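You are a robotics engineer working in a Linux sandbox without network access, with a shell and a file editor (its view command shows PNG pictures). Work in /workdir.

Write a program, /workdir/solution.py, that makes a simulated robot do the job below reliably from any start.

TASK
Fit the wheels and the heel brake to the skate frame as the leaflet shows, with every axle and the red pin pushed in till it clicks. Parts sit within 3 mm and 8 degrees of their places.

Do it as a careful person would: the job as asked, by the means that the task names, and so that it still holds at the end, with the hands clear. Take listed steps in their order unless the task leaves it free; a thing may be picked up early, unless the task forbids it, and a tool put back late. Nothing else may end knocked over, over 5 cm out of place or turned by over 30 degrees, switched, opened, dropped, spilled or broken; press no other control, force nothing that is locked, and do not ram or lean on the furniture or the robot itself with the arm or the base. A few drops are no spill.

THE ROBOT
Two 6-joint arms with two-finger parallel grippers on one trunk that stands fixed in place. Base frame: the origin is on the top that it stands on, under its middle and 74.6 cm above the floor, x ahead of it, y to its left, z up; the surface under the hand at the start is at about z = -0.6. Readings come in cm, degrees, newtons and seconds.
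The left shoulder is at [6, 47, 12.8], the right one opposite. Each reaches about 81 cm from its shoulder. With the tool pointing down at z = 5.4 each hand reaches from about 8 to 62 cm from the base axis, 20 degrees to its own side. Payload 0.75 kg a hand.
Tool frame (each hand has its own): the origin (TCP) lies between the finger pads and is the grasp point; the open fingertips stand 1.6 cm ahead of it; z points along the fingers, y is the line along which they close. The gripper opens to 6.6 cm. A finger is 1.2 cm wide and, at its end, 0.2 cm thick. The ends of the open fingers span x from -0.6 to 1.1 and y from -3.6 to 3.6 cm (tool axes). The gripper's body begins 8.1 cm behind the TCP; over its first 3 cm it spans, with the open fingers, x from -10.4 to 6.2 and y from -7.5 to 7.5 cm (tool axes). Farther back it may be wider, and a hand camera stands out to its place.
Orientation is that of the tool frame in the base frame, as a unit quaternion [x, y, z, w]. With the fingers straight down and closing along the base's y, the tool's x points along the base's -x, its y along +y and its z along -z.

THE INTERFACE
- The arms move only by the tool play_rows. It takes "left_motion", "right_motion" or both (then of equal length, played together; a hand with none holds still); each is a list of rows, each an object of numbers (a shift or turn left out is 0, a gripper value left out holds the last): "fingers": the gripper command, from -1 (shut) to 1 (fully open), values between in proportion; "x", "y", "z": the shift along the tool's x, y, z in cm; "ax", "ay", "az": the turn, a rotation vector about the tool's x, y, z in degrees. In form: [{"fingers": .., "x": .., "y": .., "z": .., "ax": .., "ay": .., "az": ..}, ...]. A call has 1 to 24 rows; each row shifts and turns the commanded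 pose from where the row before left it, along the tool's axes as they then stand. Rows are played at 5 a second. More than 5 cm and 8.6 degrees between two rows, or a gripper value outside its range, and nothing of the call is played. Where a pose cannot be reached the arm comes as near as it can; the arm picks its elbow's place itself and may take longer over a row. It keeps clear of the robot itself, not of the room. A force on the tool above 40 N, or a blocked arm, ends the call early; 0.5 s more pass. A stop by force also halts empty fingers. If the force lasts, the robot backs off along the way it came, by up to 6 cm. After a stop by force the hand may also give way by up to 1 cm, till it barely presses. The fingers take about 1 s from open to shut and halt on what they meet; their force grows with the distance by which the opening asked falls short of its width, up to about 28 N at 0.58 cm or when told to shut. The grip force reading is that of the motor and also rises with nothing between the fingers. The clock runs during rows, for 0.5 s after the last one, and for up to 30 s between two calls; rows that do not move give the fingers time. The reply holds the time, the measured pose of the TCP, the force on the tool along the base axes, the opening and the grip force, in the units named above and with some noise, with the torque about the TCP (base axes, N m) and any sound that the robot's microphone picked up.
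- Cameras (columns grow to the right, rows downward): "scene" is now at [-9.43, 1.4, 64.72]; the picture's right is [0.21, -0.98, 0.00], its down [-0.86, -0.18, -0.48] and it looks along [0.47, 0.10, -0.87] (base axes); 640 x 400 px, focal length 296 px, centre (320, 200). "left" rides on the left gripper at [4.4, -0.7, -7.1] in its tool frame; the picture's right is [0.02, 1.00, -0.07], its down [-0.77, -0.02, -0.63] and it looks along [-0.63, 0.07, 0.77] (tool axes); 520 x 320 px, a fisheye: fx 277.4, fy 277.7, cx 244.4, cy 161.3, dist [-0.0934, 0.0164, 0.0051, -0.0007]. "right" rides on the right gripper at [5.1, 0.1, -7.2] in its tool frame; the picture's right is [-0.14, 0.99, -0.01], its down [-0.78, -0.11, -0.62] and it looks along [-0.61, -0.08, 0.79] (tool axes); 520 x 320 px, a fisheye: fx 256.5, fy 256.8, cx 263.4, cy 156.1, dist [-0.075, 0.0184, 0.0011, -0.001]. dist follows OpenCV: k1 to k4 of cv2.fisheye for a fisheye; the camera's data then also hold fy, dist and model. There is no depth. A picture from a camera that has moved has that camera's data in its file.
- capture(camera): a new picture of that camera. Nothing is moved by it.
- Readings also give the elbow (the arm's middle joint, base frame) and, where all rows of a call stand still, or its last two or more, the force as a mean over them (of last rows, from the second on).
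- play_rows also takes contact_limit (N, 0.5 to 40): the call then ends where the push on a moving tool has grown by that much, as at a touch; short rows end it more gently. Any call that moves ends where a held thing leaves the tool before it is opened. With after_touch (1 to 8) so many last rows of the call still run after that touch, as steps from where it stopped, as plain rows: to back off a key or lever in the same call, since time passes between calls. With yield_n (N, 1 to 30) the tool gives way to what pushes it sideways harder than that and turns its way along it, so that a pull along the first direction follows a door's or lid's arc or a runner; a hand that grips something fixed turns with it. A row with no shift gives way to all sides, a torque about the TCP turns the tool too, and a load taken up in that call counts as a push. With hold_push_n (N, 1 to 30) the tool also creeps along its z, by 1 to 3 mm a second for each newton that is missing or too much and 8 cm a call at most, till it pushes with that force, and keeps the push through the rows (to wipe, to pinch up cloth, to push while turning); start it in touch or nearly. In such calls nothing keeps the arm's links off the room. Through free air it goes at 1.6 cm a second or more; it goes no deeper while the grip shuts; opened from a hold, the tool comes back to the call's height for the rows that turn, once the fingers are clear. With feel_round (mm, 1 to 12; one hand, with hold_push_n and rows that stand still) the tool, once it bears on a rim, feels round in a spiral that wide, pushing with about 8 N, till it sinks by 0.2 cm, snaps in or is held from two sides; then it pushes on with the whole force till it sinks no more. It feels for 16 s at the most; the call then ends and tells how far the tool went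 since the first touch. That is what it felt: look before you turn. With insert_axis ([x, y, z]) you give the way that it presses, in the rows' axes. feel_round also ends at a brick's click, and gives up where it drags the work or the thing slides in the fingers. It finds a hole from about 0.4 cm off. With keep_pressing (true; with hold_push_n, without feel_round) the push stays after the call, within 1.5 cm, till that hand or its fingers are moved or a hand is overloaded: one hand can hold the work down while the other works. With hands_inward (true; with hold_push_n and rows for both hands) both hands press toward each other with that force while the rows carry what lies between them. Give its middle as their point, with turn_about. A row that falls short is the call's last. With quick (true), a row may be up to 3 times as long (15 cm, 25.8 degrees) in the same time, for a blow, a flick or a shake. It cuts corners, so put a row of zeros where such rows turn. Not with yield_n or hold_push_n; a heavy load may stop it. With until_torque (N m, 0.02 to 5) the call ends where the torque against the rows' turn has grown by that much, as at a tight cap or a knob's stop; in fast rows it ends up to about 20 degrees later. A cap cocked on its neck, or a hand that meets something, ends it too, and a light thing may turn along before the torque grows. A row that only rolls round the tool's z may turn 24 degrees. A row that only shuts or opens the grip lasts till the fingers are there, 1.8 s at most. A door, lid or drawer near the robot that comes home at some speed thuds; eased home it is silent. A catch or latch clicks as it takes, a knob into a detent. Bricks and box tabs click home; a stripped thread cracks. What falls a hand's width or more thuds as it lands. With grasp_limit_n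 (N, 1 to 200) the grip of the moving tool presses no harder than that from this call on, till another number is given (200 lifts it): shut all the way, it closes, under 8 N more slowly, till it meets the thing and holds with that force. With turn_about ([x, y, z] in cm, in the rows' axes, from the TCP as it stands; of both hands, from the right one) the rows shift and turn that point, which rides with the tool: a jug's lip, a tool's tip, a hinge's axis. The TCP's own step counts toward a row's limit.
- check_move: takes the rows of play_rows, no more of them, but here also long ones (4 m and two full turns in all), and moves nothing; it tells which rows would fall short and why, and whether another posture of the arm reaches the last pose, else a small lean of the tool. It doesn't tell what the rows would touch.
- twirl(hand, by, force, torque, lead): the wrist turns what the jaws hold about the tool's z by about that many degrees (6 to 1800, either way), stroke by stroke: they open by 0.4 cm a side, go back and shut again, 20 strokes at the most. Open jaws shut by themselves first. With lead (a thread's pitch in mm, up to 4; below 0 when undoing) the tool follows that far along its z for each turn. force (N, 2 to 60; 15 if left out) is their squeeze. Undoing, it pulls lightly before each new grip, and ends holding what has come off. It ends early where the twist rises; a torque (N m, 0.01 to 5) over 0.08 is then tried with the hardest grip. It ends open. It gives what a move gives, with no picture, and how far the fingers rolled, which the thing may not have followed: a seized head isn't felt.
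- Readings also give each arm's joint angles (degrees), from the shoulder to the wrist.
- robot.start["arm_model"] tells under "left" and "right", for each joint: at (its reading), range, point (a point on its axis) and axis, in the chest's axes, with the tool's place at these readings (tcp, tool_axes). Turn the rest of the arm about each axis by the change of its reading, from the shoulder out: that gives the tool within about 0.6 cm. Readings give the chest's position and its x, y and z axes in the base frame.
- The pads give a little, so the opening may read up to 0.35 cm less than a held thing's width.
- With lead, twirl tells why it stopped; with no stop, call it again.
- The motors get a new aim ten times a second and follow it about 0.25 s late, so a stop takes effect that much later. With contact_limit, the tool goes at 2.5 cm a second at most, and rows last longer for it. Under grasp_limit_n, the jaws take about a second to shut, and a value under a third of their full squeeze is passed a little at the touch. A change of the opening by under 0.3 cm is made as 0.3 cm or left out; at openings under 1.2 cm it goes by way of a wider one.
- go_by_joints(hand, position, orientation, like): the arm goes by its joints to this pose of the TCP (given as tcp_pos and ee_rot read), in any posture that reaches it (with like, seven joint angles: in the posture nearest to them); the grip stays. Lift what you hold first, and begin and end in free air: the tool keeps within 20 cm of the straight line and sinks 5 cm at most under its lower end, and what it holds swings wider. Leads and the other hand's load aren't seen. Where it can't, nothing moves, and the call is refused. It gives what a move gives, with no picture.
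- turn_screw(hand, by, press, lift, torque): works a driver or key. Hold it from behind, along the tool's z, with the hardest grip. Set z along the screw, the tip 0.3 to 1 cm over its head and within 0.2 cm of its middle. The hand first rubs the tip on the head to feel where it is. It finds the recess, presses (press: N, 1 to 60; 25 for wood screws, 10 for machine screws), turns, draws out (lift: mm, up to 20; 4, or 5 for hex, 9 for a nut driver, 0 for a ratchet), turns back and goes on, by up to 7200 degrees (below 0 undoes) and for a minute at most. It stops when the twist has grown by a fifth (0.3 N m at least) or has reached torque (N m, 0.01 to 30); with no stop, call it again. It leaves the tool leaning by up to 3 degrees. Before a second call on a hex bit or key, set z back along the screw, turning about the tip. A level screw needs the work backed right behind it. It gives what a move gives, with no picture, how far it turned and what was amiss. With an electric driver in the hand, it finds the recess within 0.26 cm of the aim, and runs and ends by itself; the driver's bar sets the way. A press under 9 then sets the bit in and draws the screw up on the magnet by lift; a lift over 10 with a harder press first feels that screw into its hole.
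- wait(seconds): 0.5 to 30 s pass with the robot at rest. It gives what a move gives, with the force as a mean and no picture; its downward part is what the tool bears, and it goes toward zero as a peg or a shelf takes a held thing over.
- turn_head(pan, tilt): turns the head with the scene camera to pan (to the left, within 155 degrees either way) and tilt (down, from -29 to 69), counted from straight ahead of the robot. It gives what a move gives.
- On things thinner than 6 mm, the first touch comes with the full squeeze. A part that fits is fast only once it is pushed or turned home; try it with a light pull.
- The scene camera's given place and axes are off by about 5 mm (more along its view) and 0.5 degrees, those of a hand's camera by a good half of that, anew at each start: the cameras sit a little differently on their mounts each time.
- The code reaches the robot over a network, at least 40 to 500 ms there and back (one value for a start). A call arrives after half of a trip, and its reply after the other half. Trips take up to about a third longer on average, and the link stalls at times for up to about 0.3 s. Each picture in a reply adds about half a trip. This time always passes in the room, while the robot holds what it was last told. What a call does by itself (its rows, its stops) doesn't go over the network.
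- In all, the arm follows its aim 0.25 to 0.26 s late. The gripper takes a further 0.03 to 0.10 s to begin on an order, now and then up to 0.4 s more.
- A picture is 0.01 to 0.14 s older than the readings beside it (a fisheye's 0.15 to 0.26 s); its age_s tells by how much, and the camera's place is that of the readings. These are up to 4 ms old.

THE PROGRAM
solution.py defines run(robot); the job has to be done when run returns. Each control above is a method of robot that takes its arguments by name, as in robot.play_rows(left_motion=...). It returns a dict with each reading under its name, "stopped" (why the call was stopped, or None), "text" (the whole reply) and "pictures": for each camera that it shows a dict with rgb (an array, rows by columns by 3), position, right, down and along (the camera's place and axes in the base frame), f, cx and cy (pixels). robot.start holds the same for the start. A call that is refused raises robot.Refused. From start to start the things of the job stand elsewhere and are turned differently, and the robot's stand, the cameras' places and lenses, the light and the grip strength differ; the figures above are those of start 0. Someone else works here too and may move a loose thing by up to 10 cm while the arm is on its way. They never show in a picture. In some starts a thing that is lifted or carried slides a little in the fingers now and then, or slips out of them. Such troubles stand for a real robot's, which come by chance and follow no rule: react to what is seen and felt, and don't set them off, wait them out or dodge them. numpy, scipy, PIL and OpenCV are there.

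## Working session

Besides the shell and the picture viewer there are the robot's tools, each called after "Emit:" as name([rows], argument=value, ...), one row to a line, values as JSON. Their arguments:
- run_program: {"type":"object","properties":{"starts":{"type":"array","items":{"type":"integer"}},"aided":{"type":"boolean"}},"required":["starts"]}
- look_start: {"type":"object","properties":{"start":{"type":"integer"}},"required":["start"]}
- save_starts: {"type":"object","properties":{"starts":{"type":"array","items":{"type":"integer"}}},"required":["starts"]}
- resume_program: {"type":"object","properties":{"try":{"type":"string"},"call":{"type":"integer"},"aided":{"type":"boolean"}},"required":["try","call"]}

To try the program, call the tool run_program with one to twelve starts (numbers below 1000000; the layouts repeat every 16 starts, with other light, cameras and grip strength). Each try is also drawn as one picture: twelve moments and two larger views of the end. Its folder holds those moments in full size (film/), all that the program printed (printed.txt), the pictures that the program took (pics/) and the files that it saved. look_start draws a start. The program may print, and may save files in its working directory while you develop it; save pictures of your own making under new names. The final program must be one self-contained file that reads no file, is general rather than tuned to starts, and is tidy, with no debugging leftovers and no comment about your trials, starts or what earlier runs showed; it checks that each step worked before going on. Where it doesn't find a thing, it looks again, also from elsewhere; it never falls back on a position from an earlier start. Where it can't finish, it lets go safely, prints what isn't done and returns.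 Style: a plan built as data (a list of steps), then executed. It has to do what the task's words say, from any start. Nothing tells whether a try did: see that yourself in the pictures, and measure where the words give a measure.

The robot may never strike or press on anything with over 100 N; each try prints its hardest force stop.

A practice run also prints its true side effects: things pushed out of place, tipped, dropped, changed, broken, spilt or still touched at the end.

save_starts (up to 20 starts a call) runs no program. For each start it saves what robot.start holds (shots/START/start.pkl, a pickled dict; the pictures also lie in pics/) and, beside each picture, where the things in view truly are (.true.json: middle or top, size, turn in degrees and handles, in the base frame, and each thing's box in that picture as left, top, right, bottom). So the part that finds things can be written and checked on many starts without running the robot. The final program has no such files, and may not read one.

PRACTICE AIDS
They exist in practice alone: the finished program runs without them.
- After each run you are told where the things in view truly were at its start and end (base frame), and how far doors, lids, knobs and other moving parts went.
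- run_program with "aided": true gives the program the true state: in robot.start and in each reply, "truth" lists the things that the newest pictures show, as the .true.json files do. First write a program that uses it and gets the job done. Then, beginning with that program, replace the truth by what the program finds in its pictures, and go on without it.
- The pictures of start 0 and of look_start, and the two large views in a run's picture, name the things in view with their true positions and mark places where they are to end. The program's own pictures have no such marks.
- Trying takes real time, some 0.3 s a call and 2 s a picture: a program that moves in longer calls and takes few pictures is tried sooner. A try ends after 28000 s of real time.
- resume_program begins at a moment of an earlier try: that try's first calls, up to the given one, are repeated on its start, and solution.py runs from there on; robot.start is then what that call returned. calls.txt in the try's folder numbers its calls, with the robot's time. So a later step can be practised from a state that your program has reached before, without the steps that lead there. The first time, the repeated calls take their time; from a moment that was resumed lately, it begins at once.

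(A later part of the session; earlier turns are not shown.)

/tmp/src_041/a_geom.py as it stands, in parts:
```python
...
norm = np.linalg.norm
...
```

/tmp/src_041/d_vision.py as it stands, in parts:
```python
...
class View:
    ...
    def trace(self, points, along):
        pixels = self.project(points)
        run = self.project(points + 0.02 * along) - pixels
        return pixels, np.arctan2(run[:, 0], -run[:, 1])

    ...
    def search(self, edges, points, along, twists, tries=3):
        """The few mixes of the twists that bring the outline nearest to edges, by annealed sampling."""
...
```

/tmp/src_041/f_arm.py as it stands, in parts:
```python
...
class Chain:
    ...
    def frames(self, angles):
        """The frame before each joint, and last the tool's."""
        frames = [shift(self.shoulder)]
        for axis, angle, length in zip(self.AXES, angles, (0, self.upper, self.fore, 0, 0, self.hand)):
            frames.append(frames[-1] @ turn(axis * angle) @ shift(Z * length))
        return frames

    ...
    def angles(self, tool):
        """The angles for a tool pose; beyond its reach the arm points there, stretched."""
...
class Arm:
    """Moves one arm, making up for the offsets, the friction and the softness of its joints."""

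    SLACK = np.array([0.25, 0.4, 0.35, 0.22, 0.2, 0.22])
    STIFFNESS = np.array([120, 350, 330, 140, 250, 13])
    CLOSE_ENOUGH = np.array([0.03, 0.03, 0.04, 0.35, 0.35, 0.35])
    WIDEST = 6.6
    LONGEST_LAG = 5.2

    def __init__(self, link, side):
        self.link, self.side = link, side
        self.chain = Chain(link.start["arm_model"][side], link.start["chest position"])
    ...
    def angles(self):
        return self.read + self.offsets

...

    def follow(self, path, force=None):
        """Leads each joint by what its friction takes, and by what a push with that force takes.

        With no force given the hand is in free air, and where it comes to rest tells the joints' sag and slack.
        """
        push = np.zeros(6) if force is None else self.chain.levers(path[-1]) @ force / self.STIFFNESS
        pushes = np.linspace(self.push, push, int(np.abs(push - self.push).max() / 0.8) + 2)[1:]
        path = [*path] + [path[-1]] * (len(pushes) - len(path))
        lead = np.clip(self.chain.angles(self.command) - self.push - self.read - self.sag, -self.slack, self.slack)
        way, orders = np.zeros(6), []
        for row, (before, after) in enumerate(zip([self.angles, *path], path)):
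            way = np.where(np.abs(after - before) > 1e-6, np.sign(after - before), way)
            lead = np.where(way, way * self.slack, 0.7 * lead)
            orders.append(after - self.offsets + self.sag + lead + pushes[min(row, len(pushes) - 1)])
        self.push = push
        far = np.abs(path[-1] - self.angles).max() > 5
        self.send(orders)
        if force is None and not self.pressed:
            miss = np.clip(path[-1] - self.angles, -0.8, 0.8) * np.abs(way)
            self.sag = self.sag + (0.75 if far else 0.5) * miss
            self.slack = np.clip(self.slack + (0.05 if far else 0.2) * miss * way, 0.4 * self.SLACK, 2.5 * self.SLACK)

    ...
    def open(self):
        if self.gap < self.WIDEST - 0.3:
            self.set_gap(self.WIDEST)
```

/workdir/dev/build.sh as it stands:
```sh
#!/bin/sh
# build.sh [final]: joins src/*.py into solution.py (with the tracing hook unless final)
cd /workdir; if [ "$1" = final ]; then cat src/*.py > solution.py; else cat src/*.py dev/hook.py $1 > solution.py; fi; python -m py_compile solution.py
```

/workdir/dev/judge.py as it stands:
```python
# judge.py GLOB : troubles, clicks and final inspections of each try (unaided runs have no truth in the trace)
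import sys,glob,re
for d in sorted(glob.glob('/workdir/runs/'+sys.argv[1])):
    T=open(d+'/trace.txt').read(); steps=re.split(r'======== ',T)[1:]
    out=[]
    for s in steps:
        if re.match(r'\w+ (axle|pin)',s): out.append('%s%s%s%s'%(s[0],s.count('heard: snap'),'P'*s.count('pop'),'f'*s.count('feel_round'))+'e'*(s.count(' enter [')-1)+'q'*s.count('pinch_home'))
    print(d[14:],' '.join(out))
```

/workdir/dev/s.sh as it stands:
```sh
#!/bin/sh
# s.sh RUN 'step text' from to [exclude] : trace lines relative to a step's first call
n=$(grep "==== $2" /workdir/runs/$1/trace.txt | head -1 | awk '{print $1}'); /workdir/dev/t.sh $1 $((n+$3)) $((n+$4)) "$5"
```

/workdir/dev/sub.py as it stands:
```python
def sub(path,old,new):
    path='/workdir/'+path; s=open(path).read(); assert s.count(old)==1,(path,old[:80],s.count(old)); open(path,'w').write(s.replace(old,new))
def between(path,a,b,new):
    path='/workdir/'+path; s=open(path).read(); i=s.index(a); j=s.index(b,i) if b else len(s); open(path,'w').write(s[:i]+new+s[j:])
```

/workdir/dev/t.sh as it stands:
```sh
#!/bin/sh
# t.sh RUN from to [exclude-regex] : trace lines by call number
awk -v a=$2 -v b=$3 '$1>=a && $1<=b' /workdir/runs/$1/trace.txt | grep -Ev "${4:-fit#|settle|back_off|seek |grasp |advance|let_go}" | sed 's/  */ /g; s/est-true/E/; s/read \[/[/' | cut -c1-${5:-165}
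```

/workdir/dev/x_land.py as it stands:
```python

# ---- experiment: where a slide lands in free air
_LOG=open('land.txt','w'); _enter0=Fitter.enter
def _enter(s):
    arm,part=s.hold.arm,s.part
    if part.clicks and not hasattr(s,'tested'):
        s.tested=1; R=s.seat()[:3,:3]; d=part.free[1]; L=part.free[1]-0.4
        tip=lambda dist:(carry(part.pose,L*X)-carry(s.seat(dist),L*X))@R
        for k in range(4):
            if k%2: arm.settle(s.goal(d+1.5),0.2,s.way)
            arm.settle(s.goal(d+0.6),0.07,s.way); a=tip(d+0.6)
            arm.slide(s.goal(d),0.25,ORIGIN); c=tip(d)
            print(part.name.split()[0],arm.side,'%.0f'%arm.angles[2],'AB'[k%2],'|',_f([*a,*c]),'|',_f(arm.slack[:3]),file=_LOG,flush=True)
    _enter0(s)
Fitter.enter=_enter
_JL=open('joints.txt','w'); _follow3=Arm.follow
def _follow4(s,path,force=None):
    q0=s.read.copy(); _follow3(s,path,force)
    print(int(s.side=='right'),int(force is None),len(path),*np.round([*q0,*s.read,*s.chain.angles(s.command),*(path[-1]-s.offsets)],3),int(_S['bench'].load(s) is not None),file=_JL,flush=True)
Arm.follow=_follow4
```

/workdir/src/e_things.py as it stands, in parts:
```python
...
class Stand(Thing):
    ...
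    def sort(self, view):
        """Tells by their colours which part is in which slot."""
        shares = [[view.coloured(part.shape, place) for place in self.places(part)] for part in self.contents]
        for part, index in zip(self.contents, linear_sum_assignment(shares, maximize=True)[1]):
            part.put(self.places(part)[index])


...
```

```bash
cd /workdir && cp -r src /tmp/src_043 && python - <<'EOF'
exec(open('dev/sub.py').read())
f='src/f_arm.py'
sub(f,"SLACK = np.array([0.25, 0.4, 0.35, 0.22, 0.2, 0.22])","SLACK = np.array([0.25, 0.45, 0.4, 0.22, 0.2, 0.22])")
sub(f,'''    def follow(self, path, force=None):
''','''    def looseness(self, angles):
        """The joints' sag and slack in a posture; at the shoulder both grow with the reach."""
        reach = norm((self.chain.frames(angles)[3][:3, 3] - self.chain.shoulder)[:2])
        more = np.array([0, reach / 30 - 1, 0, 0, 0, 0])
        return self.sag - 0.85 * more, self.slack * (1 + more)

    def follow(self, path, force=None):
''')
sub(f,'''        lead = np.clip(self.chain.angles(self.command) - self.push - self.read - self.sag, -self.slack, self.slack)
''','''        sag, slack = self.looseness(self.angles)
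        lead = np.clip(self.chain.angles(self.command) - self.push - self.read - sag, -slack, slack)
''')
sub(f,'''            lead = np.where(way, way * self.slack, 0.7 * lead)
            orders.append(after - self.offsets + self.sag + lead''','''            sag, slack = self.looseness(after)
            lead = np.where(way, way * slack, 0.7 * lead)
            orders.append(after - self.offsets + sag + lead''')
EOF
grep -n "\.sag\|\.slack" src/*.py; sed -n '/^_JL/,$p' dev/x_land.py > dev/x_joints.py; sed -i '1i\\' dev/x_joints.py; dev/build.sh dev/x_joints.py; cat dev/lands.py
```

```text
src/f_arm.py:104:        self.offsets, self.sag, self.push = np.zeros((3, 6))
src/f_arm.py:105:        self.slack, self.mishaps = self.SLACK, []
src/f_arm.py:195:        return self.sag - 0.85 * more, self.slack * (1 + more)
src/f_arm.py:218:            self.sag = self.sag + (0.75 if far else 0.5) * miss
src/f_arm.py:219:            self.slack = np.clip(self.slack + (0.05 if far else 0.2) * miss * way, 0.4 * self.SLACK, 2.5 * self.SLACK)
# lands.py GLOB... : number of landings per enter, and how it ended
import sys,glob,re,collections,numpy as np
S=collections.defaultdict(list)
for g in sys.argv[1:]:
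  for d in sorted(glob.glob('/workdir/runs/'+g)):
    cur=None
    for l in open(d+'/trace.txt'):
        if m:=re.search(r'======== (\w+ \w+)',l): part=m[1].replace('white ','').replace('orange ','')
        if ' enter [' in l: cur=[]; S[part].append(cur); continue
        if re.search(r'advance|TROUBLE|feel',l): cur=None
        if cur is not None and (m:=re.search(r'check: at (\S+) (\S+) (\S+)',l)): cur.append([float(x) for x in m.groups()])
for k,v in S.items():
    v=[c for c in v if c]; ax=0 if 'axle' in k or 'pin' in k else 2; lim={'gold axle':3.77,'black axle':4.49,'red pin':4.49,'wheel':1.55,'brake holder':2.05,'brake pad':1.85}[k]
    first=np.array([c[0] for c in v]); hit=abs(first[:,ax])<lim
    print(k,len(v),'first in %d'%hit.sum(),'last in %d'%sum(abs(c[-1][ax])<lim for c in v),'miss mean',first[~hit].mean(0).round(2) if (~hit).any() else '','sd',first[~hit].std(0).round(2) if (~hit).any() else '')
```

Emit:
run_program(starts=[60,61,52,53,57,63], aided=true)

```text
start 60: the program ran to its end; ended at 1083 s after 567 calls; force stops 0; side effects: none; picture: runs/044_start60/film.png
truly, at the start (base frame, cm): white wheel middle [31.1, 27.8, 3.4], turned -46.0 degrees; orange wheel middle [26.3, 23.0, 3.6], turned -46.0 degrees; orange wheel middle [24.7, 34.3, 3.6], turned -46.0 degrees; white wheel middle [19.8, 29.6, 3.4], turned -46.0 degrees; brake holder middle [33.0, -30.6, 1.1], turned -108.0 degrees; brake pad middle [47.3, -25.2, 1.1], turned -43.0 degrees; gold axle middle [17.4, -25.7, 1.2], turned -73.0 degrees; gold axle middle [18.6, -29.5, 1.2], turned -73.0 degrees; gold axle middle [19.8, -33.3, 1.2], turned -73.0 degrees; black axle middle [21.3, -37.0, 1.2], turned -73.0 degrees; red pin middle [22.5,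 -40.9, 1.1], turned -73.0 degrees; wheel rack middle [25.6, 28.5, 0.5], turned -46.0 degrees; skate leaflet middle [62.1, -2.5, 12.5], turned -88.0 degrees; axle rest middle [19.6, -33.4, 0.3], turned -73.0 degrees
truly, at the end (base frame, cm): white wheel middle [34.5, 9.8, 5.8], turned -81.0 degrees; orange wheel middle [36.7, -5.6, 5.8], turned -82.0 degrees; orange wheel middle [35.6, 2.1, 5.8], turned -82.0 degrees; white wheel middle [37.8, -13.4, 5.8], turned -82.0 degrees; brake holder middle [38.3, -17.2, 5.7], turned -81.0 degrees; brake pad middle [38.7, -19.8, 7.3], turned -81.0 degrees; gold axle middle [33.7, 9.7, 5.8], turned -82.0 degrees; gold axle middle [34.8, 2.0, 5.8], turned -82.0 degrees; gold axle middle [35.9, -5.7, 5.8], turned -82.0 degrees; black axle middle [37.0, -13.4, 5.8], turned -82.0 degrees; red pin middle [38.0, -19.9, 6.5], turned -80.0 degrees; axle rest middle [19.7, -34.1, 0.3], turned -73.0 degrees; wheel rack middle [25.3, 28.8, 0.5], turned -45.0 degrees
Done: white wheel into place 4
Done: orange wheel into place 3
Done: orange wheel into place 2
white wheel into place 1: stopped in row 8 (left hand): the held thing left the tool; the commanded pose is now the measured one; trying again
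white wheel into place 1: stopped in row 12 (left hand): the held thing left the tool; the commanded pose is now the measured one; trying again
Done: white wheel into place 1
Done: gold axle through wheel 1
Done: gold axle through wheel 2
Done: gold axle through wheel 3
Done: brake holder onto the heel
Done: black axle through the holder and wheel 4
Done: brake pad into the holder
Done: red pin through the holder and the pad

start 61: the program ran to its end; ended at 1081 s after 513 calls; force stops 0; side effects: none; picture: runs/044_start61/film.png
truly, at the start (base frame, cm): white wheel middle [29.6, 25.3, 3.2], turned 71.0 degrees; orange wheel middle [23.1, 27.4, 3.4], turned 71.0 degrees; orange wheel middle [32.6, 33.9, 3.4], turned 71.0 degrees; white wheel middle [26.2, 36.2, 3.2], turned 71.0 degrees; brake holder middle [39.5, -20.9, 0.9], turned -90.0 degrees; brake pad middle [46.8, -27.6, 0.9], turned -104.0 degrees; gold axle middle [22.0, -10.3, 1.0], turned -69.0 degrees; gold axle middle [23.4, -14.0, 1.0], turned -69.0 degrees; gold axle middle [26.6, -21.4, 1.0], turned -69.0 degrees; black axle middle [24.8, -17.8, 1.0], turned -69.0 degrees; red pin middle [28.0, -25.1, 0.9], turned -69.0 degrees; axle rest middle [24.6, -17.9, 0.1], turned -69.0 degrees; skate leaflet middle [55.1, -0.9, 12.3], turned -95.0 degrees; wheel rack middle [27.9, 30.8, 0.3], turned -109.0 degrees
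truly, at the end (base frame, cm): white wheel middle [35.9, -2.3, 5.6], turned 85.0 degrees; orange wheel middle [36.5, 5.5, 5.6], turned 86.0 degrees; orange wheel middle [37.1, 13.3, 5.6], turned 86.0 degrees; white wheel middle [37.7, 21.0, 5.6], turned 85.0 degrees; brake holder middle [35.6, -6.1, 5.5], turned -94.0 degrees; brake pad middle [35.5, -8.8, 7.1], turned 86.0 degrees; gold axle middle [37.0, 21.1, 5.6], turned -94.0 degrees; gold axle middle [36.4, 13.3, 5.6], turned -94.0 degrees; gold axle middle [35.8, 5.6, 5.6], turned -94.0 degrees; black axle middle [35.2, -2.2, 5.6], turned -94.0 degrees; red pin middle [34.8, -8.8, 6.3], turned -93.0 degrees; wheel rack middle [27.5, 30.9, 0.3], turned -109.0 degrees; axle rest middle [24.8, -18.6, 0.1], turned -70.0 degrees
Done: white wheel into place 4
Done: orange wheel into place 3
Done: orange wheel into place 2
white wheel into place 1: stopped in row 6 (left hand): the held thing left the tool; the commanded pose is now the measured one; trying again
Done: white wheel into place 1
Done: gold axle through wheel 1
Done: gold axle through wheel 2
Done: gold axle through wheel 3
Done: brake holder onto the heel
Done: black axle through the holder and wheel 4
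Done: brake pad into the holder
Done: red pin through the holder and the pad

start 52: the program ran to its end; ended at 1170 s after 558 calls; force stops 0; side effects: none; picture: runs/044_start52/film.png
truly, at the start (base frame, cm): white wheel middle [28.0, 27.2, 4.1], turned 103.0 degrees; orange wheel middle [21.4, 25.6, 4.3], turned 103.0 degrees; orange wheel middle [25.9, 36.1, 4.3], turned 103.0 degrees; white wheel middle [19.2, 34.9, 4.1], turned -77.0 degrees; brake holder middle [35.5, -24.4, 1.8], turned -114.0 degrees; brake pad middle [51.7, -30.6, 1.8], turned -94.0 degrees; gold axle middle [23.6, -24.6, 1.9], turned -73.0 degrees; gold axle middle [24.7, -28.5, 1.9], turned -73.0 degrees; gold axle middle [25.9, -32.3, 1.9], turned -73.0 degrees; black axle middle [27.4, -36.0, 1.9], turned -73.0 degrees; red pin middle [28.5, -39.8, 1.8], turned -73.0 degrees; axle rest middle [25.6, -32.4, 1.0], turned -73.0 degrees; skate leaflet middle [58.2, -0.1, 13.2], turned -92.0 degrees; wheel rack middle [23.6, 31.0, 1.2], turned -77.0 degrees
truly, at the end (base frame, cm): white wheel middle [32.3, -8.5, 6.5], turned 100.0 degrees; orange wheel middle [30.9, -0.9, 6.5], turned 100.0 degrees; orange wheel middle [29.5, 6.8, 6.5], turned 100.0 degrees; white wheel middle [28.2, 14.5, 6.5], turned -79.0 degrees; brake holder middle [32.9, -12.4, 6.3], turned -79.0 degrees; brake pad middle [33.4, -15.0, 8.0], turned -79.0 degrees; gold axle middle [27.4, 14.4, 6.5], turned -80.0 degrees; gold axle middle [28.8, 6.7, 6.5], turned -80.0 degrees; gold axle middle [30.2, -1.0, 6.5], turned -80.0 degrees; black axle middle [31.5, -8.7, 6.5], turned -80.0 degrees; red pin middle [32.7, -15.2, 7.2], turned -79.0 degrees; axle rest middle [25.6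, -32.5, 1.0], turned -73.0 degrees; wheel rack middle [23.4, 31.1, 1.2], turned -76.0 degrees
Done: white wheel into place 4
Done: orange wheel into place 3
Done: orange wheel into place 2
white wheel into place 1: stopped in row 6 (left hand): the held thing left the tool; the commanded pose is now the measured one; trying again
white wheel into place 1: stopped in row 12 (left hand): the held thing left the tool; the commanded pose is now the measured one; trying again
Done: white wheel into place 1
Done: gold axle through wheel 1
Done: gold axle through wheel 2
Done: gold axle through wheel 3
Done: brake holder onto the heel
Done: black axle through the holder and wheel 4
Done: brake pad into the holder
red pin through the holder and the pad: the red pin hasn't clicked home; trying again
Done: red pin through the holder and the pad

start 53: the program ran to its end; ended at 1005 s after 528 calls; force stops 0; side effects: none; picture: runs/044_start53/film.png
truly, at the start (base frame, cm): white wheel middle [32.1, 37.5, 3.3], turned 46.0 degrees; orange wheel middle [27.1, 42.1, 3.5], turned 47.0 degrees; orange wheel middle [38.3, 44.2, 3.5], turned 47.0 degrees; white wheel middle [33.4, 48.9, 3.3], turned 47.0 degrees; brake holder middle [29.1, -26.1, 1.0], turned -88.0 degrees; brake pad middle [31.4, -17.0, 1.0], turned -91.0 degrees; gold axle middle [14.1, -13.9, 1.1], turned -76.0 degrees; gold axle middle [15.1, -17.8, 1.1], turned -76.0 degrees; gold axle middle [17.3, -25.5, 1.1], turned -76.0 degrees; black axle middle [16.0, -21.7, 1.1], turned -75.0 degrees; red pin middle [18.3, -29.4, 1.0], turned -76.0 degrees; axle rest middle [15.8, -21.8, 0.2], turned -76.0 degrees; skate leaflet middle [62.1, 1.3, 12.4], turned -112.0 degrees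; wheel rack middle [32.8, 43.2, 0.4], turned -133.0 degrees
truly, at the end (base frame, cm): white wheel middle [36.0, 21.5, 5.7], turned -98.0 degrees; orange wheel middle [34.9, 13.8, 5.7], turned -98.0 degrees; orange wheel middle [33.8, 6.0, 5.7], turned -98.0 degrees; white wheel middle [32.7, -1.7, 5.7], turned -98.0 degrees; brake holder middle [32.1, -5.5, 5.5], turned -98.0 degrees; brake pad middle [31.8, -8.2, 7.2], turned -97.0 degrees; gold axle middle [35.2, 21.6, 5.7], turned -98.0 degrees; gold axle middle [34.1, 13.9, 5.7], turned -98.0 degrees; gold axle middle [33.0, 6.1, 5.7], turned -98.0 degrees; black axle middle [31.9, -1.6, 5.7], turned -98.0 degrees; red pin middle [31.1, -8.1, 6.4], turned -98.0 degrees; wheel rack middle [32.5, 43.3, 0.4], turned -133.0 degrees; axle rest middle [15.8, -22.1, 0.2], turned -76.0 degrees
Done: white wheel into place 4
Done: orange wheel into place 3
Done: orange wheel into place 2
Done: white wheel into place 1
Done: gold axle through wheel 1
Done: gold axle through wheel 2
Done: gold axle through wheel 3
Done: brake holder onto the heel
Done: black axle through the holder and wheel 4
Done: brake pad into the holder
Done: red pin through the holder and the pad

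start 57: the program ran to its end; ended at 922 s after 517 calls; force stops 0; side effects: none; picture: runs/044_start57/film.png
truly, at the start (base frame, cm): white wheel middle [35.8, 23.8, 3.8], turned 89.0 degrees; orange wheel middle [29.0, 23.8, 4.0], turned 89.0 degrees; orange wheel middle [36.0, 33.1, 4.0], turned -91.0 degrees; white wheel middle [29.2, 33.1, 3.8], turned 89.0 degrees; brake holder middle [55.7, -23.1, 1.4], turned -37.0 degrees; brake pad middle [55.2, -37.4, 1.5], turned -89.0 degrees; gold axle middle [19.0, -23.0, 1.6], turned -49.0 degrees; gold axle middle [21.6, -26.0, 1.6], turned -49.0 degrees; gold axle middle [24.2, -29.1, 1.6], turned -49.0 degrees; black axle middle [27.1, -31.9, 1.6], turned -49.0 degrees; red pin middle [29.7, -34.9, 1.5], turned -49.0 degrees; axle rest middle [24.0, -29.2, 0.6], turned -49.0 degrees; wheel rack middle [32.5, 28.5, 0.9], turned -91.0 degrees; skate leaflet middle [61.9, 7.4, 12.8], turned -77.0 degrees
truly, at the end (base frame, cm): white wheel middle [38.8, -14.6, 6.2], turned -84.0 degrees; orange wheel middle [37.8, -6.9, 6.2], turned 97.0 degrees; orange wheel middle [36.9, 0.8, 6.2], turned -83.0 degrees; white wheel middle [36.0, 8.6, 6.2], turned 97.0 degrees; brake holder middle [39.2, -18.4, 6.0], turned -83.0 degrees; brake pad middle [39.6, -21.1, 7.7], turned -83.0 degrees; gold axle middle [35.2, 8.5, 6.2], turned -83.0 degrees; gold axle middle [36.2, 0.8, 6.2], turned -83.0 degrees; gold axle middle [37.1, -7.0, 6.2], turned -83.0 degrees; black axle middle [38.0, -14.7, 6.2], turned -83.0 degrees; red pin middle [38.9, -21.2, 6.9], turned -83.0 degrees; axle rest middle [23.9, -29.2, 0.6], turned -49.0 degrees; wheel rack middle [32.3, 28.5, 0.9], turned -91.0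 degrees
Done: white wheel into place 4
Done: orange wheel into place 3
orange wheel into place 2: stopped in row 6 (left hand): the held thing left the tool; the commanded pose is now the measured one; trying again
Done: orange wheel into place 2
Done: white wheel into place 1
Done: gold axle through wheel 1
Done: gold axle through wheel 2
Done: gold axle through wheel 3
Done: brake holder onto the heel
Done: black axle through the holder and wheel 4
Done: brake pad into the holder
Done: red pin through the holder and the pad

start 63: the program ran to its end; ended at 971 s after 524 calls; force stops 0; side effects: none; picture: runs/044_start63/film.png
truly, at the start (base frame, cm): white wheel middle [51.2, 27.7, 3.5], turned 74.0 degrees; orange wheel middle [44.6, 29.5, 3.8], turned 74.0 degrees; orange wheel middle [53.7, 36.5, 3.8], turned 74.0 degrees; white wheel middle [47.2, 38.4, 3.5], turned 74.0 degrees; brake holder middle [26.9, -16.9, 1.2], turned -123.0 degrees; brake pad middle [35.4, -29.5, 1.3], turned -54.0 degrees; gold axle middle [5.0, -10.4, 1.4], turned -62.0 degrees; gold axle middle [11.0, -20.9, 1.4], turned -62.0 degrees; gold axle middle [8.8, -17.5, 1.4], turned -62.0 degrees; black axle middle [6.9, -14.0, 1.4], turned -63.0 degrees; red pin middle [12.9, -24.4, 1.3], turned -62.0 degrees; wheel rack middle [49.2, 33.1, 0.7], turned -106.0 degrees; axle rest middle [8.6, -17.6, 0.4], turned -62.0 degrees; skate leaflet middle [64.2, -2.7, 12.6], turned -103.0 degrees
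truly, at the end (base frame, cm): white wheel middle [31.7, 0.8, 6.0], turned 80.0 degrees; orange wheel middle [33.2, 8.4, 6.0], turned 80.0 degrees; orange wheel middle [34.6, 16.1, 6.0], turned -101.0 degrees; white wheel middle [36.0, 23.8, 6.0], turned -100.0 degrees; brake holder middle [31.0, -3.0, 5.8], turned -100.0 degrees; brake pad middle [30.6, -5.7, 7.5], turned -100.0 degrees; gold axle middle [32.4, 8.6, 6.0], turned -101.0 degrees; gold axle middle [35.3, 23.9, 6.0], turned -101.0 degrees; gold axle middle [33.9, 16.2, 6.0], turned -101.0 degrees; black axle middle [31.0, 0.9, 6.0], turned -101.0 degrees; red pin middle [29.9, -5.6, 6.7], turned -100.0 degrees; wheel rack middle [49.0, 33.1, 0.7], turned -105.0 degrees; axle rest middle [8.7, -17.9, 0.4], turned -62.0 degrees
Done: white wheel into place 4
Done: orange wheel into place 3
Done: orange wheel into place 2
Done: white wheel into place 1
Done: gold axle through wheel 1
Done: gold axle through wheel 2
Done: gold axle through wheel 3
Done: brake holder onto the heel
Done: black axle through the holder and wheel 4
Done: brake pad into the holder
Done: red pin through the holder and the pad
```

```bash
cd /workdir; python dev/lands.py '044*'; python dev/judge.py '044*'; for d in runs/0[234]*; do grep -H "left the tool" $d/printed.txt | sed 's/runs.//; s/.printed.txt//; s/: the held.*//; s/stopped in//'; done | tail -45; dev/s.sh 044_start52 'white wheel into place 1' 0 75 'fit#|agreed|settle|sightings|locate' | cut -c1-150 | head -50
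```

```text
wheel 24 first in 23 last in 24 miss mean [-0.03 -0.27  1.58] sd [0. 0. 0.]
gold axle 19 first in 11 last in 13 miss mean [-3.87  0.09  0.03] sd [0.07 0.08 0.13]
brake holder 6 first in 6 last in 6 miss mean  sd 
black axle 6 first in 4 last in 6 miss mean [-4.6   0.08 -0.28] sd [0.07 0.04 0.04]
brake pad 6 first in 6 last in 6 miss mean  sd 
red pin 6 first in 6 last in 6 miss mean  sd 
044_start52 g1 g1 g1 b1 r1
044_start53 g1 g1 g1f b1 r1
044_start57 g1 g1 g1 b1 r1
044_start60 g1e g1 g1 b1 r1
044_start61 g1 g1 g1 b1 r1
044_start63 g1 g1 g1 b1 r1
020_start5:white wheel into place 4: the left arm stopped:  row 8 (left hand)
024_start11:white wheel into place 4:  row 11 (left hand)
024_start11:white wheel into place 4:  row 7 (left hand)
026_start10:brake holder onto the heel:  row 6 (right hand)
026_start11:white wheel into place 4:  row 5 (left hand)
026_start8:white wheel into place 4:  row 6 (left hand)
027_start10:brake holder onto the heel:  row 7 (right hand)
028_start10:orange wheel into place 3:  row 8 (left hand)
030_start1:orange wheel into place 3:  row 5 (left hand)
030_start40:white wheel into place 4:  row 13 (left hand)
030_start43:white wheel into place 1:  row 14 (left hand)
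031_start10:white wheel into place 4:  row 6 (left hand)
031_start34:white wheel into place 1:  row 7 (left hand)
036_start35:white wheel into place 4:  row 8 (left hand)
037_start3:orange wheel into place 2:  row 5 (left hand)
037_start35:orange wheel into place 3:  row 6 (left hand)
039_start108:orange wheel into place 2:  row 9 (left hand)
039_start115:black axle through the holder and wheel 4:  row 6 (right hand)
039_start209:white wheel into place 4:  row 12 (left hand)
040_start3:brake holder onto the heel:  row 4 (right hand)
040_start3:brake holder onto the heel:  row 10 (right hand)
041_start305:orange wheel into place 3:  row 7 (left hand)
041_start306:white wheel into place 1:  row 10 (left hand)
043_start44:white wheel into place 4:  row 6 (left hand)
043_start44:white wheel into place 1:  row 10 (left hand)
043_start44:brake holder onto the heel:  row 7 (right hand)
044_start52:white wheel into place 1:  row 6 (left hand)
044_start52:white wheel into place 1:  row 12 (left hand)
044_start57:orange wheel into place 2:  row 6 (left hand)
044_start60:white wheel into place 1:  row 8 (left hand)
044_start60:white wheel into place 1:  row 12 (left hand)
044_start61:white wheel into place 1:  row 6 (left hand)
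 105 inspect: at 0.00 -0.08 -0.06 0.15 0.03 -0.22 E -0.04 0.05 0.05 yaw 0.2 tilt 90/90
 105 carry_out ======== white wheel into place 1 t=232 cpu=31
 105 choose: cost 2 left [18.6 34.9 4. ] tilt pick 1 place 0 width 2.4 to [28. 14.6 6.6] up [ 0. -0. 1.]
 105 grasp []
 107 travel: left q [-41 -26 128 0 77 36] at [18.3 36.1 14.2]
 116 set_gap: 0.00 -> 2.35 (27 N)
 117 !! stopped in row 6 (left hand): the held thing left the tool; the commanded pose is now the measured one
 117 TROUBLE stopped in row 6 (left hand): the held thing left the tool; the commanded pose is now the measured one
 117 back_off []
 119 slide: miss -0.07 -0.07 -0.26 force 0 [0.74, 0.51, -3.43]
 119 seek []
 120 travel: left q [-46 5 109 -1 97 -2] at [19.6 32.3 14. ]
 123 travel: left q [-96 -20 108 18 102 -93] at [10.4 30.3 24.2]
 124 seek: white wheel at 18.91 34.40 4.03 up 0.01 1.00 0.09 E -0.20 -0.06 -0.07 yaw 0.7 tilt 90/89
 124 choose: cost 2 left [18.9 34.4 4. ] tilt pick 5 place 0 width 2.4 to [28. 14.6 6.6] up [ 0. -0. 1.]
 124 grasp []
 126 travel: left q [-47 -19 124 2 79 28] at [18.7 34.6 14.1]
 133 set_gap: 0.00 -> 2.35 (27 N)
 134 slide: miss -0.10 -0.01 -0.14 force 0 [0.07, -0.13, -4.67]
 135 check: at -5.81 21.22 1.37 3.56 0.30 3.19 | hand 0.02 0.01 -0.04 -0.71 0.42 0.51 gap 2.35 E -0.55 0.01 -0.07 yaw -0.4 tilt 91/90
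 136 !! stopped in row 12 (left hand): the held thing left the tool; the commanded pose is now the measured one
 136 TROUBLE stopped in row 12 (left hand): the held thing left the tool; the commanded pose is now the measured one
 136 back_off []
 138 slide: miss -0.06 0.17 0.41 force 0 [-0.14, -0.69, -3.43]
 138 seek []
 139 travel: left q [-54 4 106 -1 59 32] at [25.8 19.4 13.4]
 142 travel: left q [-88 -8 100 26 84 -82] at [15.6 20. 24.1]
 143 seek: white wheel at 27.00 19.87 4.77 up 0.23 -0.04 0.97 E -0.10 -0.01 0.07 yaw 11.2 tilt 103/77
 143 choose: cost 3 left [27. 19.9 4.8] tilt pick 13 place 10 width 2.4 to [28. 14.6 6.6] up [ 0. -0. 1.]
 143 grasp []
 145 travel: left q [-60 1 107 12 64 22] at [24.8 21.2 14.6]
 152 set_gap: 0.00 -> 2.35 (26 N)
 153 slide: miss -0.15 0.15 -0.20 force 0 [0.73, 0.12, -4.77]
 154 check: at -0.43 5.69 1.94 -11.97 -11.96 -8.49 | hand 0.08 -0.01 0.04 -0.29 -0.08 -0.19 gap 2.35 E -0.33 0.07 0.05 yaw 11.1 tilt 103/77
 155 travel: left q [-58 26 72 4 91 22] at [28.2 13.5 16.1]
 156 check: at 0.01 -0.17 5.92 -0.39 -0.21 -0.24 | hand 0.08 -0.00 0.05 -0.52 -0.11 -0.45 gap 2.35 E -0.21 0.06 0.05 yaw 0.2 tilt 91/89
 158 check: at -0.05 -0.12 2.52 -0.08 0.08 -0.20 | hand 0.08 -0.00 0.05 -0.61 -0.11 -0.49 gap 2.35 E -0.16 0.09 0.08 yaw 0.3 tilt 90/90
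 158 enter []
 160 slide: miss 0.00 -0.01 0.15 force 0 [1.65, 0.29, 2.57]
 161 check: at -0.07 -0.09 1.35 -0.18 -0.01 0.03 | hand 0.08 -0.00 0.06 -0.80 -0.11 -0.67 gap 2.35 E -0.19 0.02 0.10 yaw 0.5 tilt 90/90
 161 advance [1.2]
 161 advance [0]
 162 slide: miss 0.01 0.02 -0.01 force 0 [0.48, -0.79, 1.86]
 163 check: at -0.04 -0.04 -0.03 -0.15 -0.07 0.16 | hand 0.07 -0.01 0.06 -1.01 -0.10 -0.78 gap 2.35 E -0.15 0.07 0.12 yaw 0.7 tilt 90/89
 163 let_go []
 165 slide: miss -0.14 0.13 -0.05 force 0 [0.3, -0.03, -3.8]
 166 slide: miss -0.06 0.07 -0.02 force 0 [0.15, -0.25, -3.94]
 168 inspect: at -0.04 -0.10 -0.01 -0.02 0.17 -0.08 E -0.14 0.11 0.15 yaw 0.4 tilt 90/90
 168 carry_out ======== gold axle through wheel 1 t=376 cpu=58
 168 seek []
```

```bash
cd /workdir && dev/s.sh 044_start52 'red pin' 25 130 'fit#|agreed' | cut -c1-120; cat dev/reds.py | head -30
```

```text
 506 slide: miss -0.21 -0.09 -0.13 force 5 [-10.95, -7.86, 0.49]
 507 slide: miss -0.12 -0.07 0.02 force 8 [-7.7, 0.1, -2.34]
 508 slide: miss 0.32 -0.10 0.12 force 10 [-11.53, -4.84, -0.83]
 509 slide: miss -0.13 -0.04 0.05 force 10 [-15.66, -7.98, 0.54]
 510 slide: miss -0.01 -0.02 -0.01 force 0 [-2.57, -0.64, 0.45]
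 510 push: left 1.98 strength 23
 511 check: at -2.06 -0.02 0.07 -0.02 1.17 1.49 | hand 0.04 -0.01 -0.04 -0.11 1.30 -0.86 gap 1.27 E -0.02 0.25 -0.02 yaw
 511 let_go []
 513 slide: miss -0.00 -0.17 -0.15 force 0 [-0.07, -0.25, -4.14]
 514 slide: miss 0.02 -0.15 -0.09 force 0 [0.07, -0.63, -4.13]
 516 inspect: at -2.05 -0.03 -0.16 -0.03 -1.21 -0.08 E 0.08 0.18 0.02 yaw -0.5 tilt 91/89
 516 press_home []
 517 travel: right q [ 72 10 115 -38 46 87] at [ 25.1 -16.5 8.3]
 519 set_gap: 0.00 -> 0.00 (21 N)
 520 settle: miss -0.06 -0.07 -0.14 -0.19 0.07 0.05
 521 slide: miss -0.11 0.00 -0.03 force 0 [-3.91, -5.89, -1.08]
 522 slide: miss -0.47 0.15 -0.21 force 0 [-5.9, -6.14, 0.26]
 523 slide: miss -0.46 0.23 -0.07 force 3 [-7.61, -1.47, -4.29]
 524 slide: miss -0.25 0.20 0.02 force 5 [-5.22, 5.42, -0.05]
 525 slide: miss -0.22 0.14 0.06 force 8 [-8.24, 4.9, -0.26]
 526 slide: miss -0.25 0.08 0.06 force 10 [-13.17, -1.33, 2.08]
 527 slide: miss -0.24 -0.04 -0.08 force 13 [-14.88, -3.31, 2.86]
 528 slide: miss -0.16 -0.08 -0.08 force 15 [-15.04, 2.43, -0.15]
 529 slide: miss -0.24 -0.08 -0.09 force 18 [-17.65, -1.46, 0.33]
 530 slide: miss -0.21 -0.07 -0.07 force 20 [-20.68, -4.05, 2.75]
 531 slide: miss 0.66 -0.47 0.18 force 23 [-19.38, -9.76, 0.4]
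 532 slide: miss 2.42 -1.68 0.69 force 23 [-10.26, -7.98, -0.9]
 533 slide: miss -0.06 -0.20 -0.07 force 0 [-1.97, -1.77, -1.07]
 533 push: left -1.54 strength 23
 534 slide: miss 0.13 -0.04 0.09 force 0 [2.92, 5.58, -1.37]
 535 slide: miss 0.05 -0.22 -0.00 force 0 [0.21, -0.51, -4.53]
 537 inspect: at -0.71 -0.10 0.08 -0.01 -0.05 0.85 E -0.18 0.24 0.12 yaw 0.4 tilt 90/90
 537 back_off []
 539 slide: miss -0.02 -0.10 -0.03 force 0 [0.6, -0.24, -4.5]
 539 press_home []
 540 travel: right q [ 70 12 113 -37 46 84] at [ 26.3 -16.2 8.5]
 542 set_gap: 0.00 -> 0.00 (21 N)
 543 settle: miss -0.02 -0.03 -0.06 -0.09 0.02 -0.05
 544 slide: miss 0.01 0.06 -0.06 force 0 [-2.96, -5.35, -1.14]
 545 slide: miss -0.42 0.23 -0.15 force 0 [-6.41, -6.45, -0.22]
 546 slide: miss -0.45 0.22 -0.14 force 3 [-8.28, -6.96, -0.01]
 547 slide: miss -0.23 0.16 -0.07 force 5 [-6.35, 4.45, -0.37]
 548 slide: miss -0.24 0.16 -0.06 force 8 [-10.65, -1.95, -2.62]
 549 slide: miss -0.24 0.11 -0.10 force 10 [-14.01, -3.73, -2.7]
 550 slide: miss -0.25 0.13 -0.10 force 13 [-16.14, -3.02, -1.93]
 551 slide: miss -0.24 0.03 -0.11 force 15 [-18.17, -5.32, -0.6]
 552 !! heard: snap
 552 slide: miss 0.21 -0.18 0.09 force 18 [-19.99, -9.39, -0.15]
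 553 slide: miss -0.00 -0.06 0.02 force 0 [-1.4, -2.12, 0.23]
 553 push: left 0.09 strength 23
 554 slide: miss 0.08 -0.02 0.05 force 0 [2.99, 5.83, -0.29]
 555 slide: miss -0.05 -0.05 -0.04 force 0 [0.35, -0.88, -4.41]
 557 inspect: at -0.24 -0.09 0.09 -0.01 0.38 0.52 E -0.22 0.23 0.13 yaw 0.1 tilt 91/90
 558 travel: right q [ 2 -18 102 1 96 0] at [ 26.5 -46. 25.3]
 558 END t=1170 cpu=128
# reds.py 'part' GLOB... : position against force in the pushes
import sys,glob,re
for g in sys.argv[2:]:
  for d in sorted(glob.glob('/workdir/runs/'+g)):
    try: L=open(d+'/trace.txt').read().split('\n')
    except Exception: continue
    on=False; seq=[]; out=[]
    for l in L:
        if '========' in l: on=sys.argv[1] in l
        if not on: continue
        if re.search('check:|settle',l): seq=[]
        if m:=re.search(r'slide: miss (\S+) .* force (\d+)',l): seq.append((float(m[1]),m[2]))
        if m:=re.search(r'push: left (\S+)',l):
            left=float(m[1])+seq[-1][0]; row=[]
            for miss,f in seq[-2::-1]: row.append('%s:%.1f'%(f,left)); left+=0.5+miss
            out.append(' '.join(row[::-1]))
    print(d.split('/')[-1][:3]+d.split('start')[1],' || '.join(out))
```

```bash
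cd /workdir && cat > dev/finals.py <<'EOF'
# finals.py GLOB... : misfit at the first inspect after a click / at the last inspect
import sys,glob,re,collections,numpy as np
S=collections.defaultdict(list)
for g in sys.argv[1:]:
  for d in sorted(glob.glob('/workdir/runs/'+g)):
    part=None; last=None
    for l in list(open(d+'/trace.txt'))+['   0  carry_out ======== end end']:
        if m:=re.search(r'^.{4}  carry_out ======== (\w+ \w+)',l):
            if last: S[part].append((np.linalg.norm(last[:3]),last[:3],d[14:]))
            part=m[1].replace('white ','').replace('orange ',''); last=None
        if m:=re.search(r'inspect: at (\S+) (\S+) (\S+)',l): last=[float(x) for x in m.groups()]
for k,v in S.items():
    v.sort(); print(k,len(v),np.percentile([x[0] for x in v],[50,90]).round(2),[(x[1],x[2]) for x in v[-3:]])
EOF
python dev/finals.py '03[89]*' '04*'; dev/t.sh 044_start52 556 557 agreed; sed -n 1,100p src/h_bench.py
```

```text
wheel 172 [0.07 0.1 ] [([-0.04, -0.08, -0.1], '042_start301'), ([0.01, 0.11, 0.08], '041_start305'), ([-0.0, 0.16, 0.17], '041_start305')]
gold axle 129 [0.04 0.14] [([-0.18, -0.03, 0.04], '040_start3'), ([-0.19, -0.02, 0.04], '038_start106'), ([-0.18, -0.06, 0.05], '038_start100')]
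brake holder 43 [0.12 0.18] [([-0.0, 0.17, -0.09], '039_start235'), ([-0.01, 0.09, -0.18], '039_start109'), ([-0.03, 0.18, -0.11], '044_start57')]
black axle 43 [0.06 0.2 ] [([-0.18, 0.05, 0.08], '043_start44'), ([-0.2, -0.03, 0.07], '044_start52'), ([-0.2, -0.03, 0.08], '038_start101')]
brake pad 42 [0.1  0.18] [([0.02, -0.08, 0.17], '039_start110'), ([-0.05, -0.15, 0.11], '038_start107'), ([-0.27, -0.02, -0.07], '039_start109')]
red pin 41 [0.1  0.16] [([-0.16, -0.09, -0.04], '042_start301'), ([-0.24, -0.09, 0.09], '044_start52'), ([-0.28, 0.05, 0.08], '038_start107')]
 557 fit#422 update share 0.86 seen 322 mix 0.3 
 557 fit#423 refit share 0.83 seen 51 mix 0.8 col 0.73
 557 fit#424 refit share 0.86 seen 58 mix 1.3 col 0.78
 557 fit#425 refit share 0.83 seen 58 mix 2.4 col 0.77
 557 fit#426 refit share 0.76 seen 51 mix 3.5 col 0.76
 557 fit#427 refit share 0.61 seen 41 mix 4.4 col 0.60
 557 fit#428 refit share 0.47 seen 31 mix 5.1 col 0.69
 557 fit#429 refit share 0.09 seen 6 mix 1.8 col 0.29
 557 fit#430 refit share 0.13 seen 11 mix 2.5 col 0.10
 557 fit#431 refit share 0.17 seen 16 mix 1.6 col 0.10
 557 inspect: at -0.24 -0.09 0.09 -0.01 0.38 0.52 E -0.22 0.23 0.13 yaw 0.1 tilt 91/90
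# ---------------------------------------------------------------- the bench

class Room:
    """Obstacles for one arm, and the ways past them."""

    def __init__(self, arm, obstacles, gap, load=None):
        self.arm, self.obstacles, self.gap = arm, obstacles, gap
        self.load = carry(load.local, load.shape.skin[0][:50]) if load else np.zeros((0, 3))

    def clearance(self, angles):
        middles, radii = self.arm.balls(angles, min(self.gap, Arm.WIDEST))
        middles = np.vstack([middles, carry(self.arm.chain.tool(angles), self.load)])
        return (self.obstacles.distance(middles) - np.pad(radii, (0, len(self.load)))).min()

    def cost(self, tools, room=1.0):
        """How awkward these poses are, with this much room wanted; infinite if one can't be taken."""
        arm, tilt = self.arm, angle_between(tools[0][:3, 2], -Z)
        if tilt > 100:
            return np.inf
        angles, margin, clearance = np.zeros((len(tools), 6)), np.inf, np.inf
        for posture, tool in zip(angles, tools):
            posture[:] = arm.chain.angles(tool)
            margin = min(margin, arm.chain.margin(posture - arm.offsets))
            clearance = min(clearance, self.clearance(posture) / room) if margin > 0 else 0
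            if clearance < 0.1:
                return np.inf
        standoff = arm.chain.standoff(angles[0] - arm.offsets, self.gap)
        if standoff < -0.6 or np.ptp(angles, axis=0).max() > 60:
            return np.inf
        mishaps = sum(norm(angles - mishap, axis=1).min() < 8 for mishap in arm.mishaps)
        return ((tilt / 35) ** 2 + (angles[0, 5] / 200) ** 2 + 1 / min(clearance, 1) + 2 * mishaps
                + 4 * max(1 - margin / 25, 0) ** 2 + 8 * max(1 - standoff / 1.5, 0) ** 2)

    def raised(self, angles, height):
        """The posture with the arm swung up at the shoulder, till the tool is about that high."""
        reach = self.arm.chain.tool(angles)[:3, 3] - self.arm.chain.shoulder
        rise = height - reach[2] - self.arm.chain.shoulder[2]
        straight_up = self.arm.chain.angles(shift(Z * rise) @ self.arm.chain.tool(angles))
        if self.arm.chain.margin(straight_up) > 5 and np.abs(straight_up - angles).max() < 70:
            return straight_up
        return angles - np.eye(6)[1] * np.degrees(rise / norm(reach[:2]))

    def rounded(self, corners):
        """A smooth path by these postures, and how much room it lacks at its worst, as a share of the room wanted."""
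        path = np.array(corners)
        for _ in range(4):
            cuts = np.stack([0.8 * path[:-1] + 0.2 * path[1:], 0.2 * path[:-1] + 0.8 * path[1:]], 1)
            path = np.vstack([corners[0], cuts.reshape(-1, 6), corners[-1]])
        marks = np.r_[0, np.cumsum(self.arm.lengths(path))]
        places = np.linspace(0, marks[-1], int(marks[-1] / 1.5) + 2)
        path = np.transpose([np.interp(places, marks, joint) for joint in path.T])
        if self.arm.chain.margin(path) < min(self.arm.chain.margin(path[[0, -1]]), 0) - 1:
            return path, np.inf
        gaps = np.array([self.clearance(angles) for angles in path])
        wanted = np.minimum(np.minimum(gaps[0] + 0.2 * places, gaps[-1] + 0.2 * places[::-1]) - 0.3, 2.2)
        return path, ((wanted - gaps) / np.maximum(wanted, 0.4)).max()

    def route(self, goal):
        """Joint angles along the first usual way that keeps well off everything; else the best one is bent about."""
        now, home, random = self.arm.angles, self.arm.home, np.random.default_rng(0)
        top = max(self.arm.chain.tool(angles)[2, 3] for angles in (now, goal))
        tucked = [np.r_[angles[0], 5, 95, home[3:]] for angles in (now, goal)]
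        usual = [[]] + [[self.raised(now, top + rise), *between, self.raised(goal, top + rise)]
                        for between in ([], tucked) for rise in (2, 5, 9, 14, 20)]
        least, best, bent = np.inf, None, usual[-1]
        for stops in usual + [None] * 150:
            stops = bent + random.normal(0, random.uniform(3, 15), np.shape(bent)) if stops is None else stops
            path, lack = self.rounded([now, *stops, goal])
            if lack < least:
                least, best, bent = lack, path, stops if len(stops) else np.linspace(now, goal, 4)[1:3]
            if least <= 0:
                break
        if least > 0.65:
            raise Trouble(f"no free way for the {self.arm.side} arm")
        return best


class Bench:
    """The arms and the things on the table: finds the things, and moves the arms among them."""

    HEAD_TURNS = [(5, 54), (28, 55), (-25, 55), (0, 68), (0, 42)]
    TABLE_LEVEL = -0.5

    def __init__(self, robot):
        self.link = Link(robot)
        self.arms = self.link.arms
        self.frame, rack, rest = Frame("skate frame", frame_shape()), make_rack(), make_rest()
        self.parts = [Holder("brake holder", holder_shape()), Pad("brake pad", pad_shape()), *rack.parts, *rest.parts]
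        self.things = [self.frame, Thing("leaflet", leaflet_shape()), rack, rest, *self.parts]
        self.calibration = None
        self.body = rod(ORIGIN, np.array(robot.start["pictures"]["scene"]["position"]), 3) + rod(-Z, 2.5 * Z, 6.5)
        self.body += join(rod(arm.chain.shoulder - 14 * Z, arm.chain.shoulder + 3 * Z, 8) for arm in self.arms)
        for wheel in rack.parts:
            wheel.nests += [(self.frame, shift(0, y, AXLE_HEIGHT)) for y in np.linspace(*AXLE_PLACES[::3], 13)]

    @property
    def level(self):
        return self.frame.pose[2, 3] if self.frame.found else self.TABLE_LEVEL

    def load(self, arm):
```

```bash
cd /workdir && dev/build.sh && cp -r src /tmp/src_044; df -h /workdir | tail -1
```

```text
/dev/vda        252G   12G   70G  14% /
```

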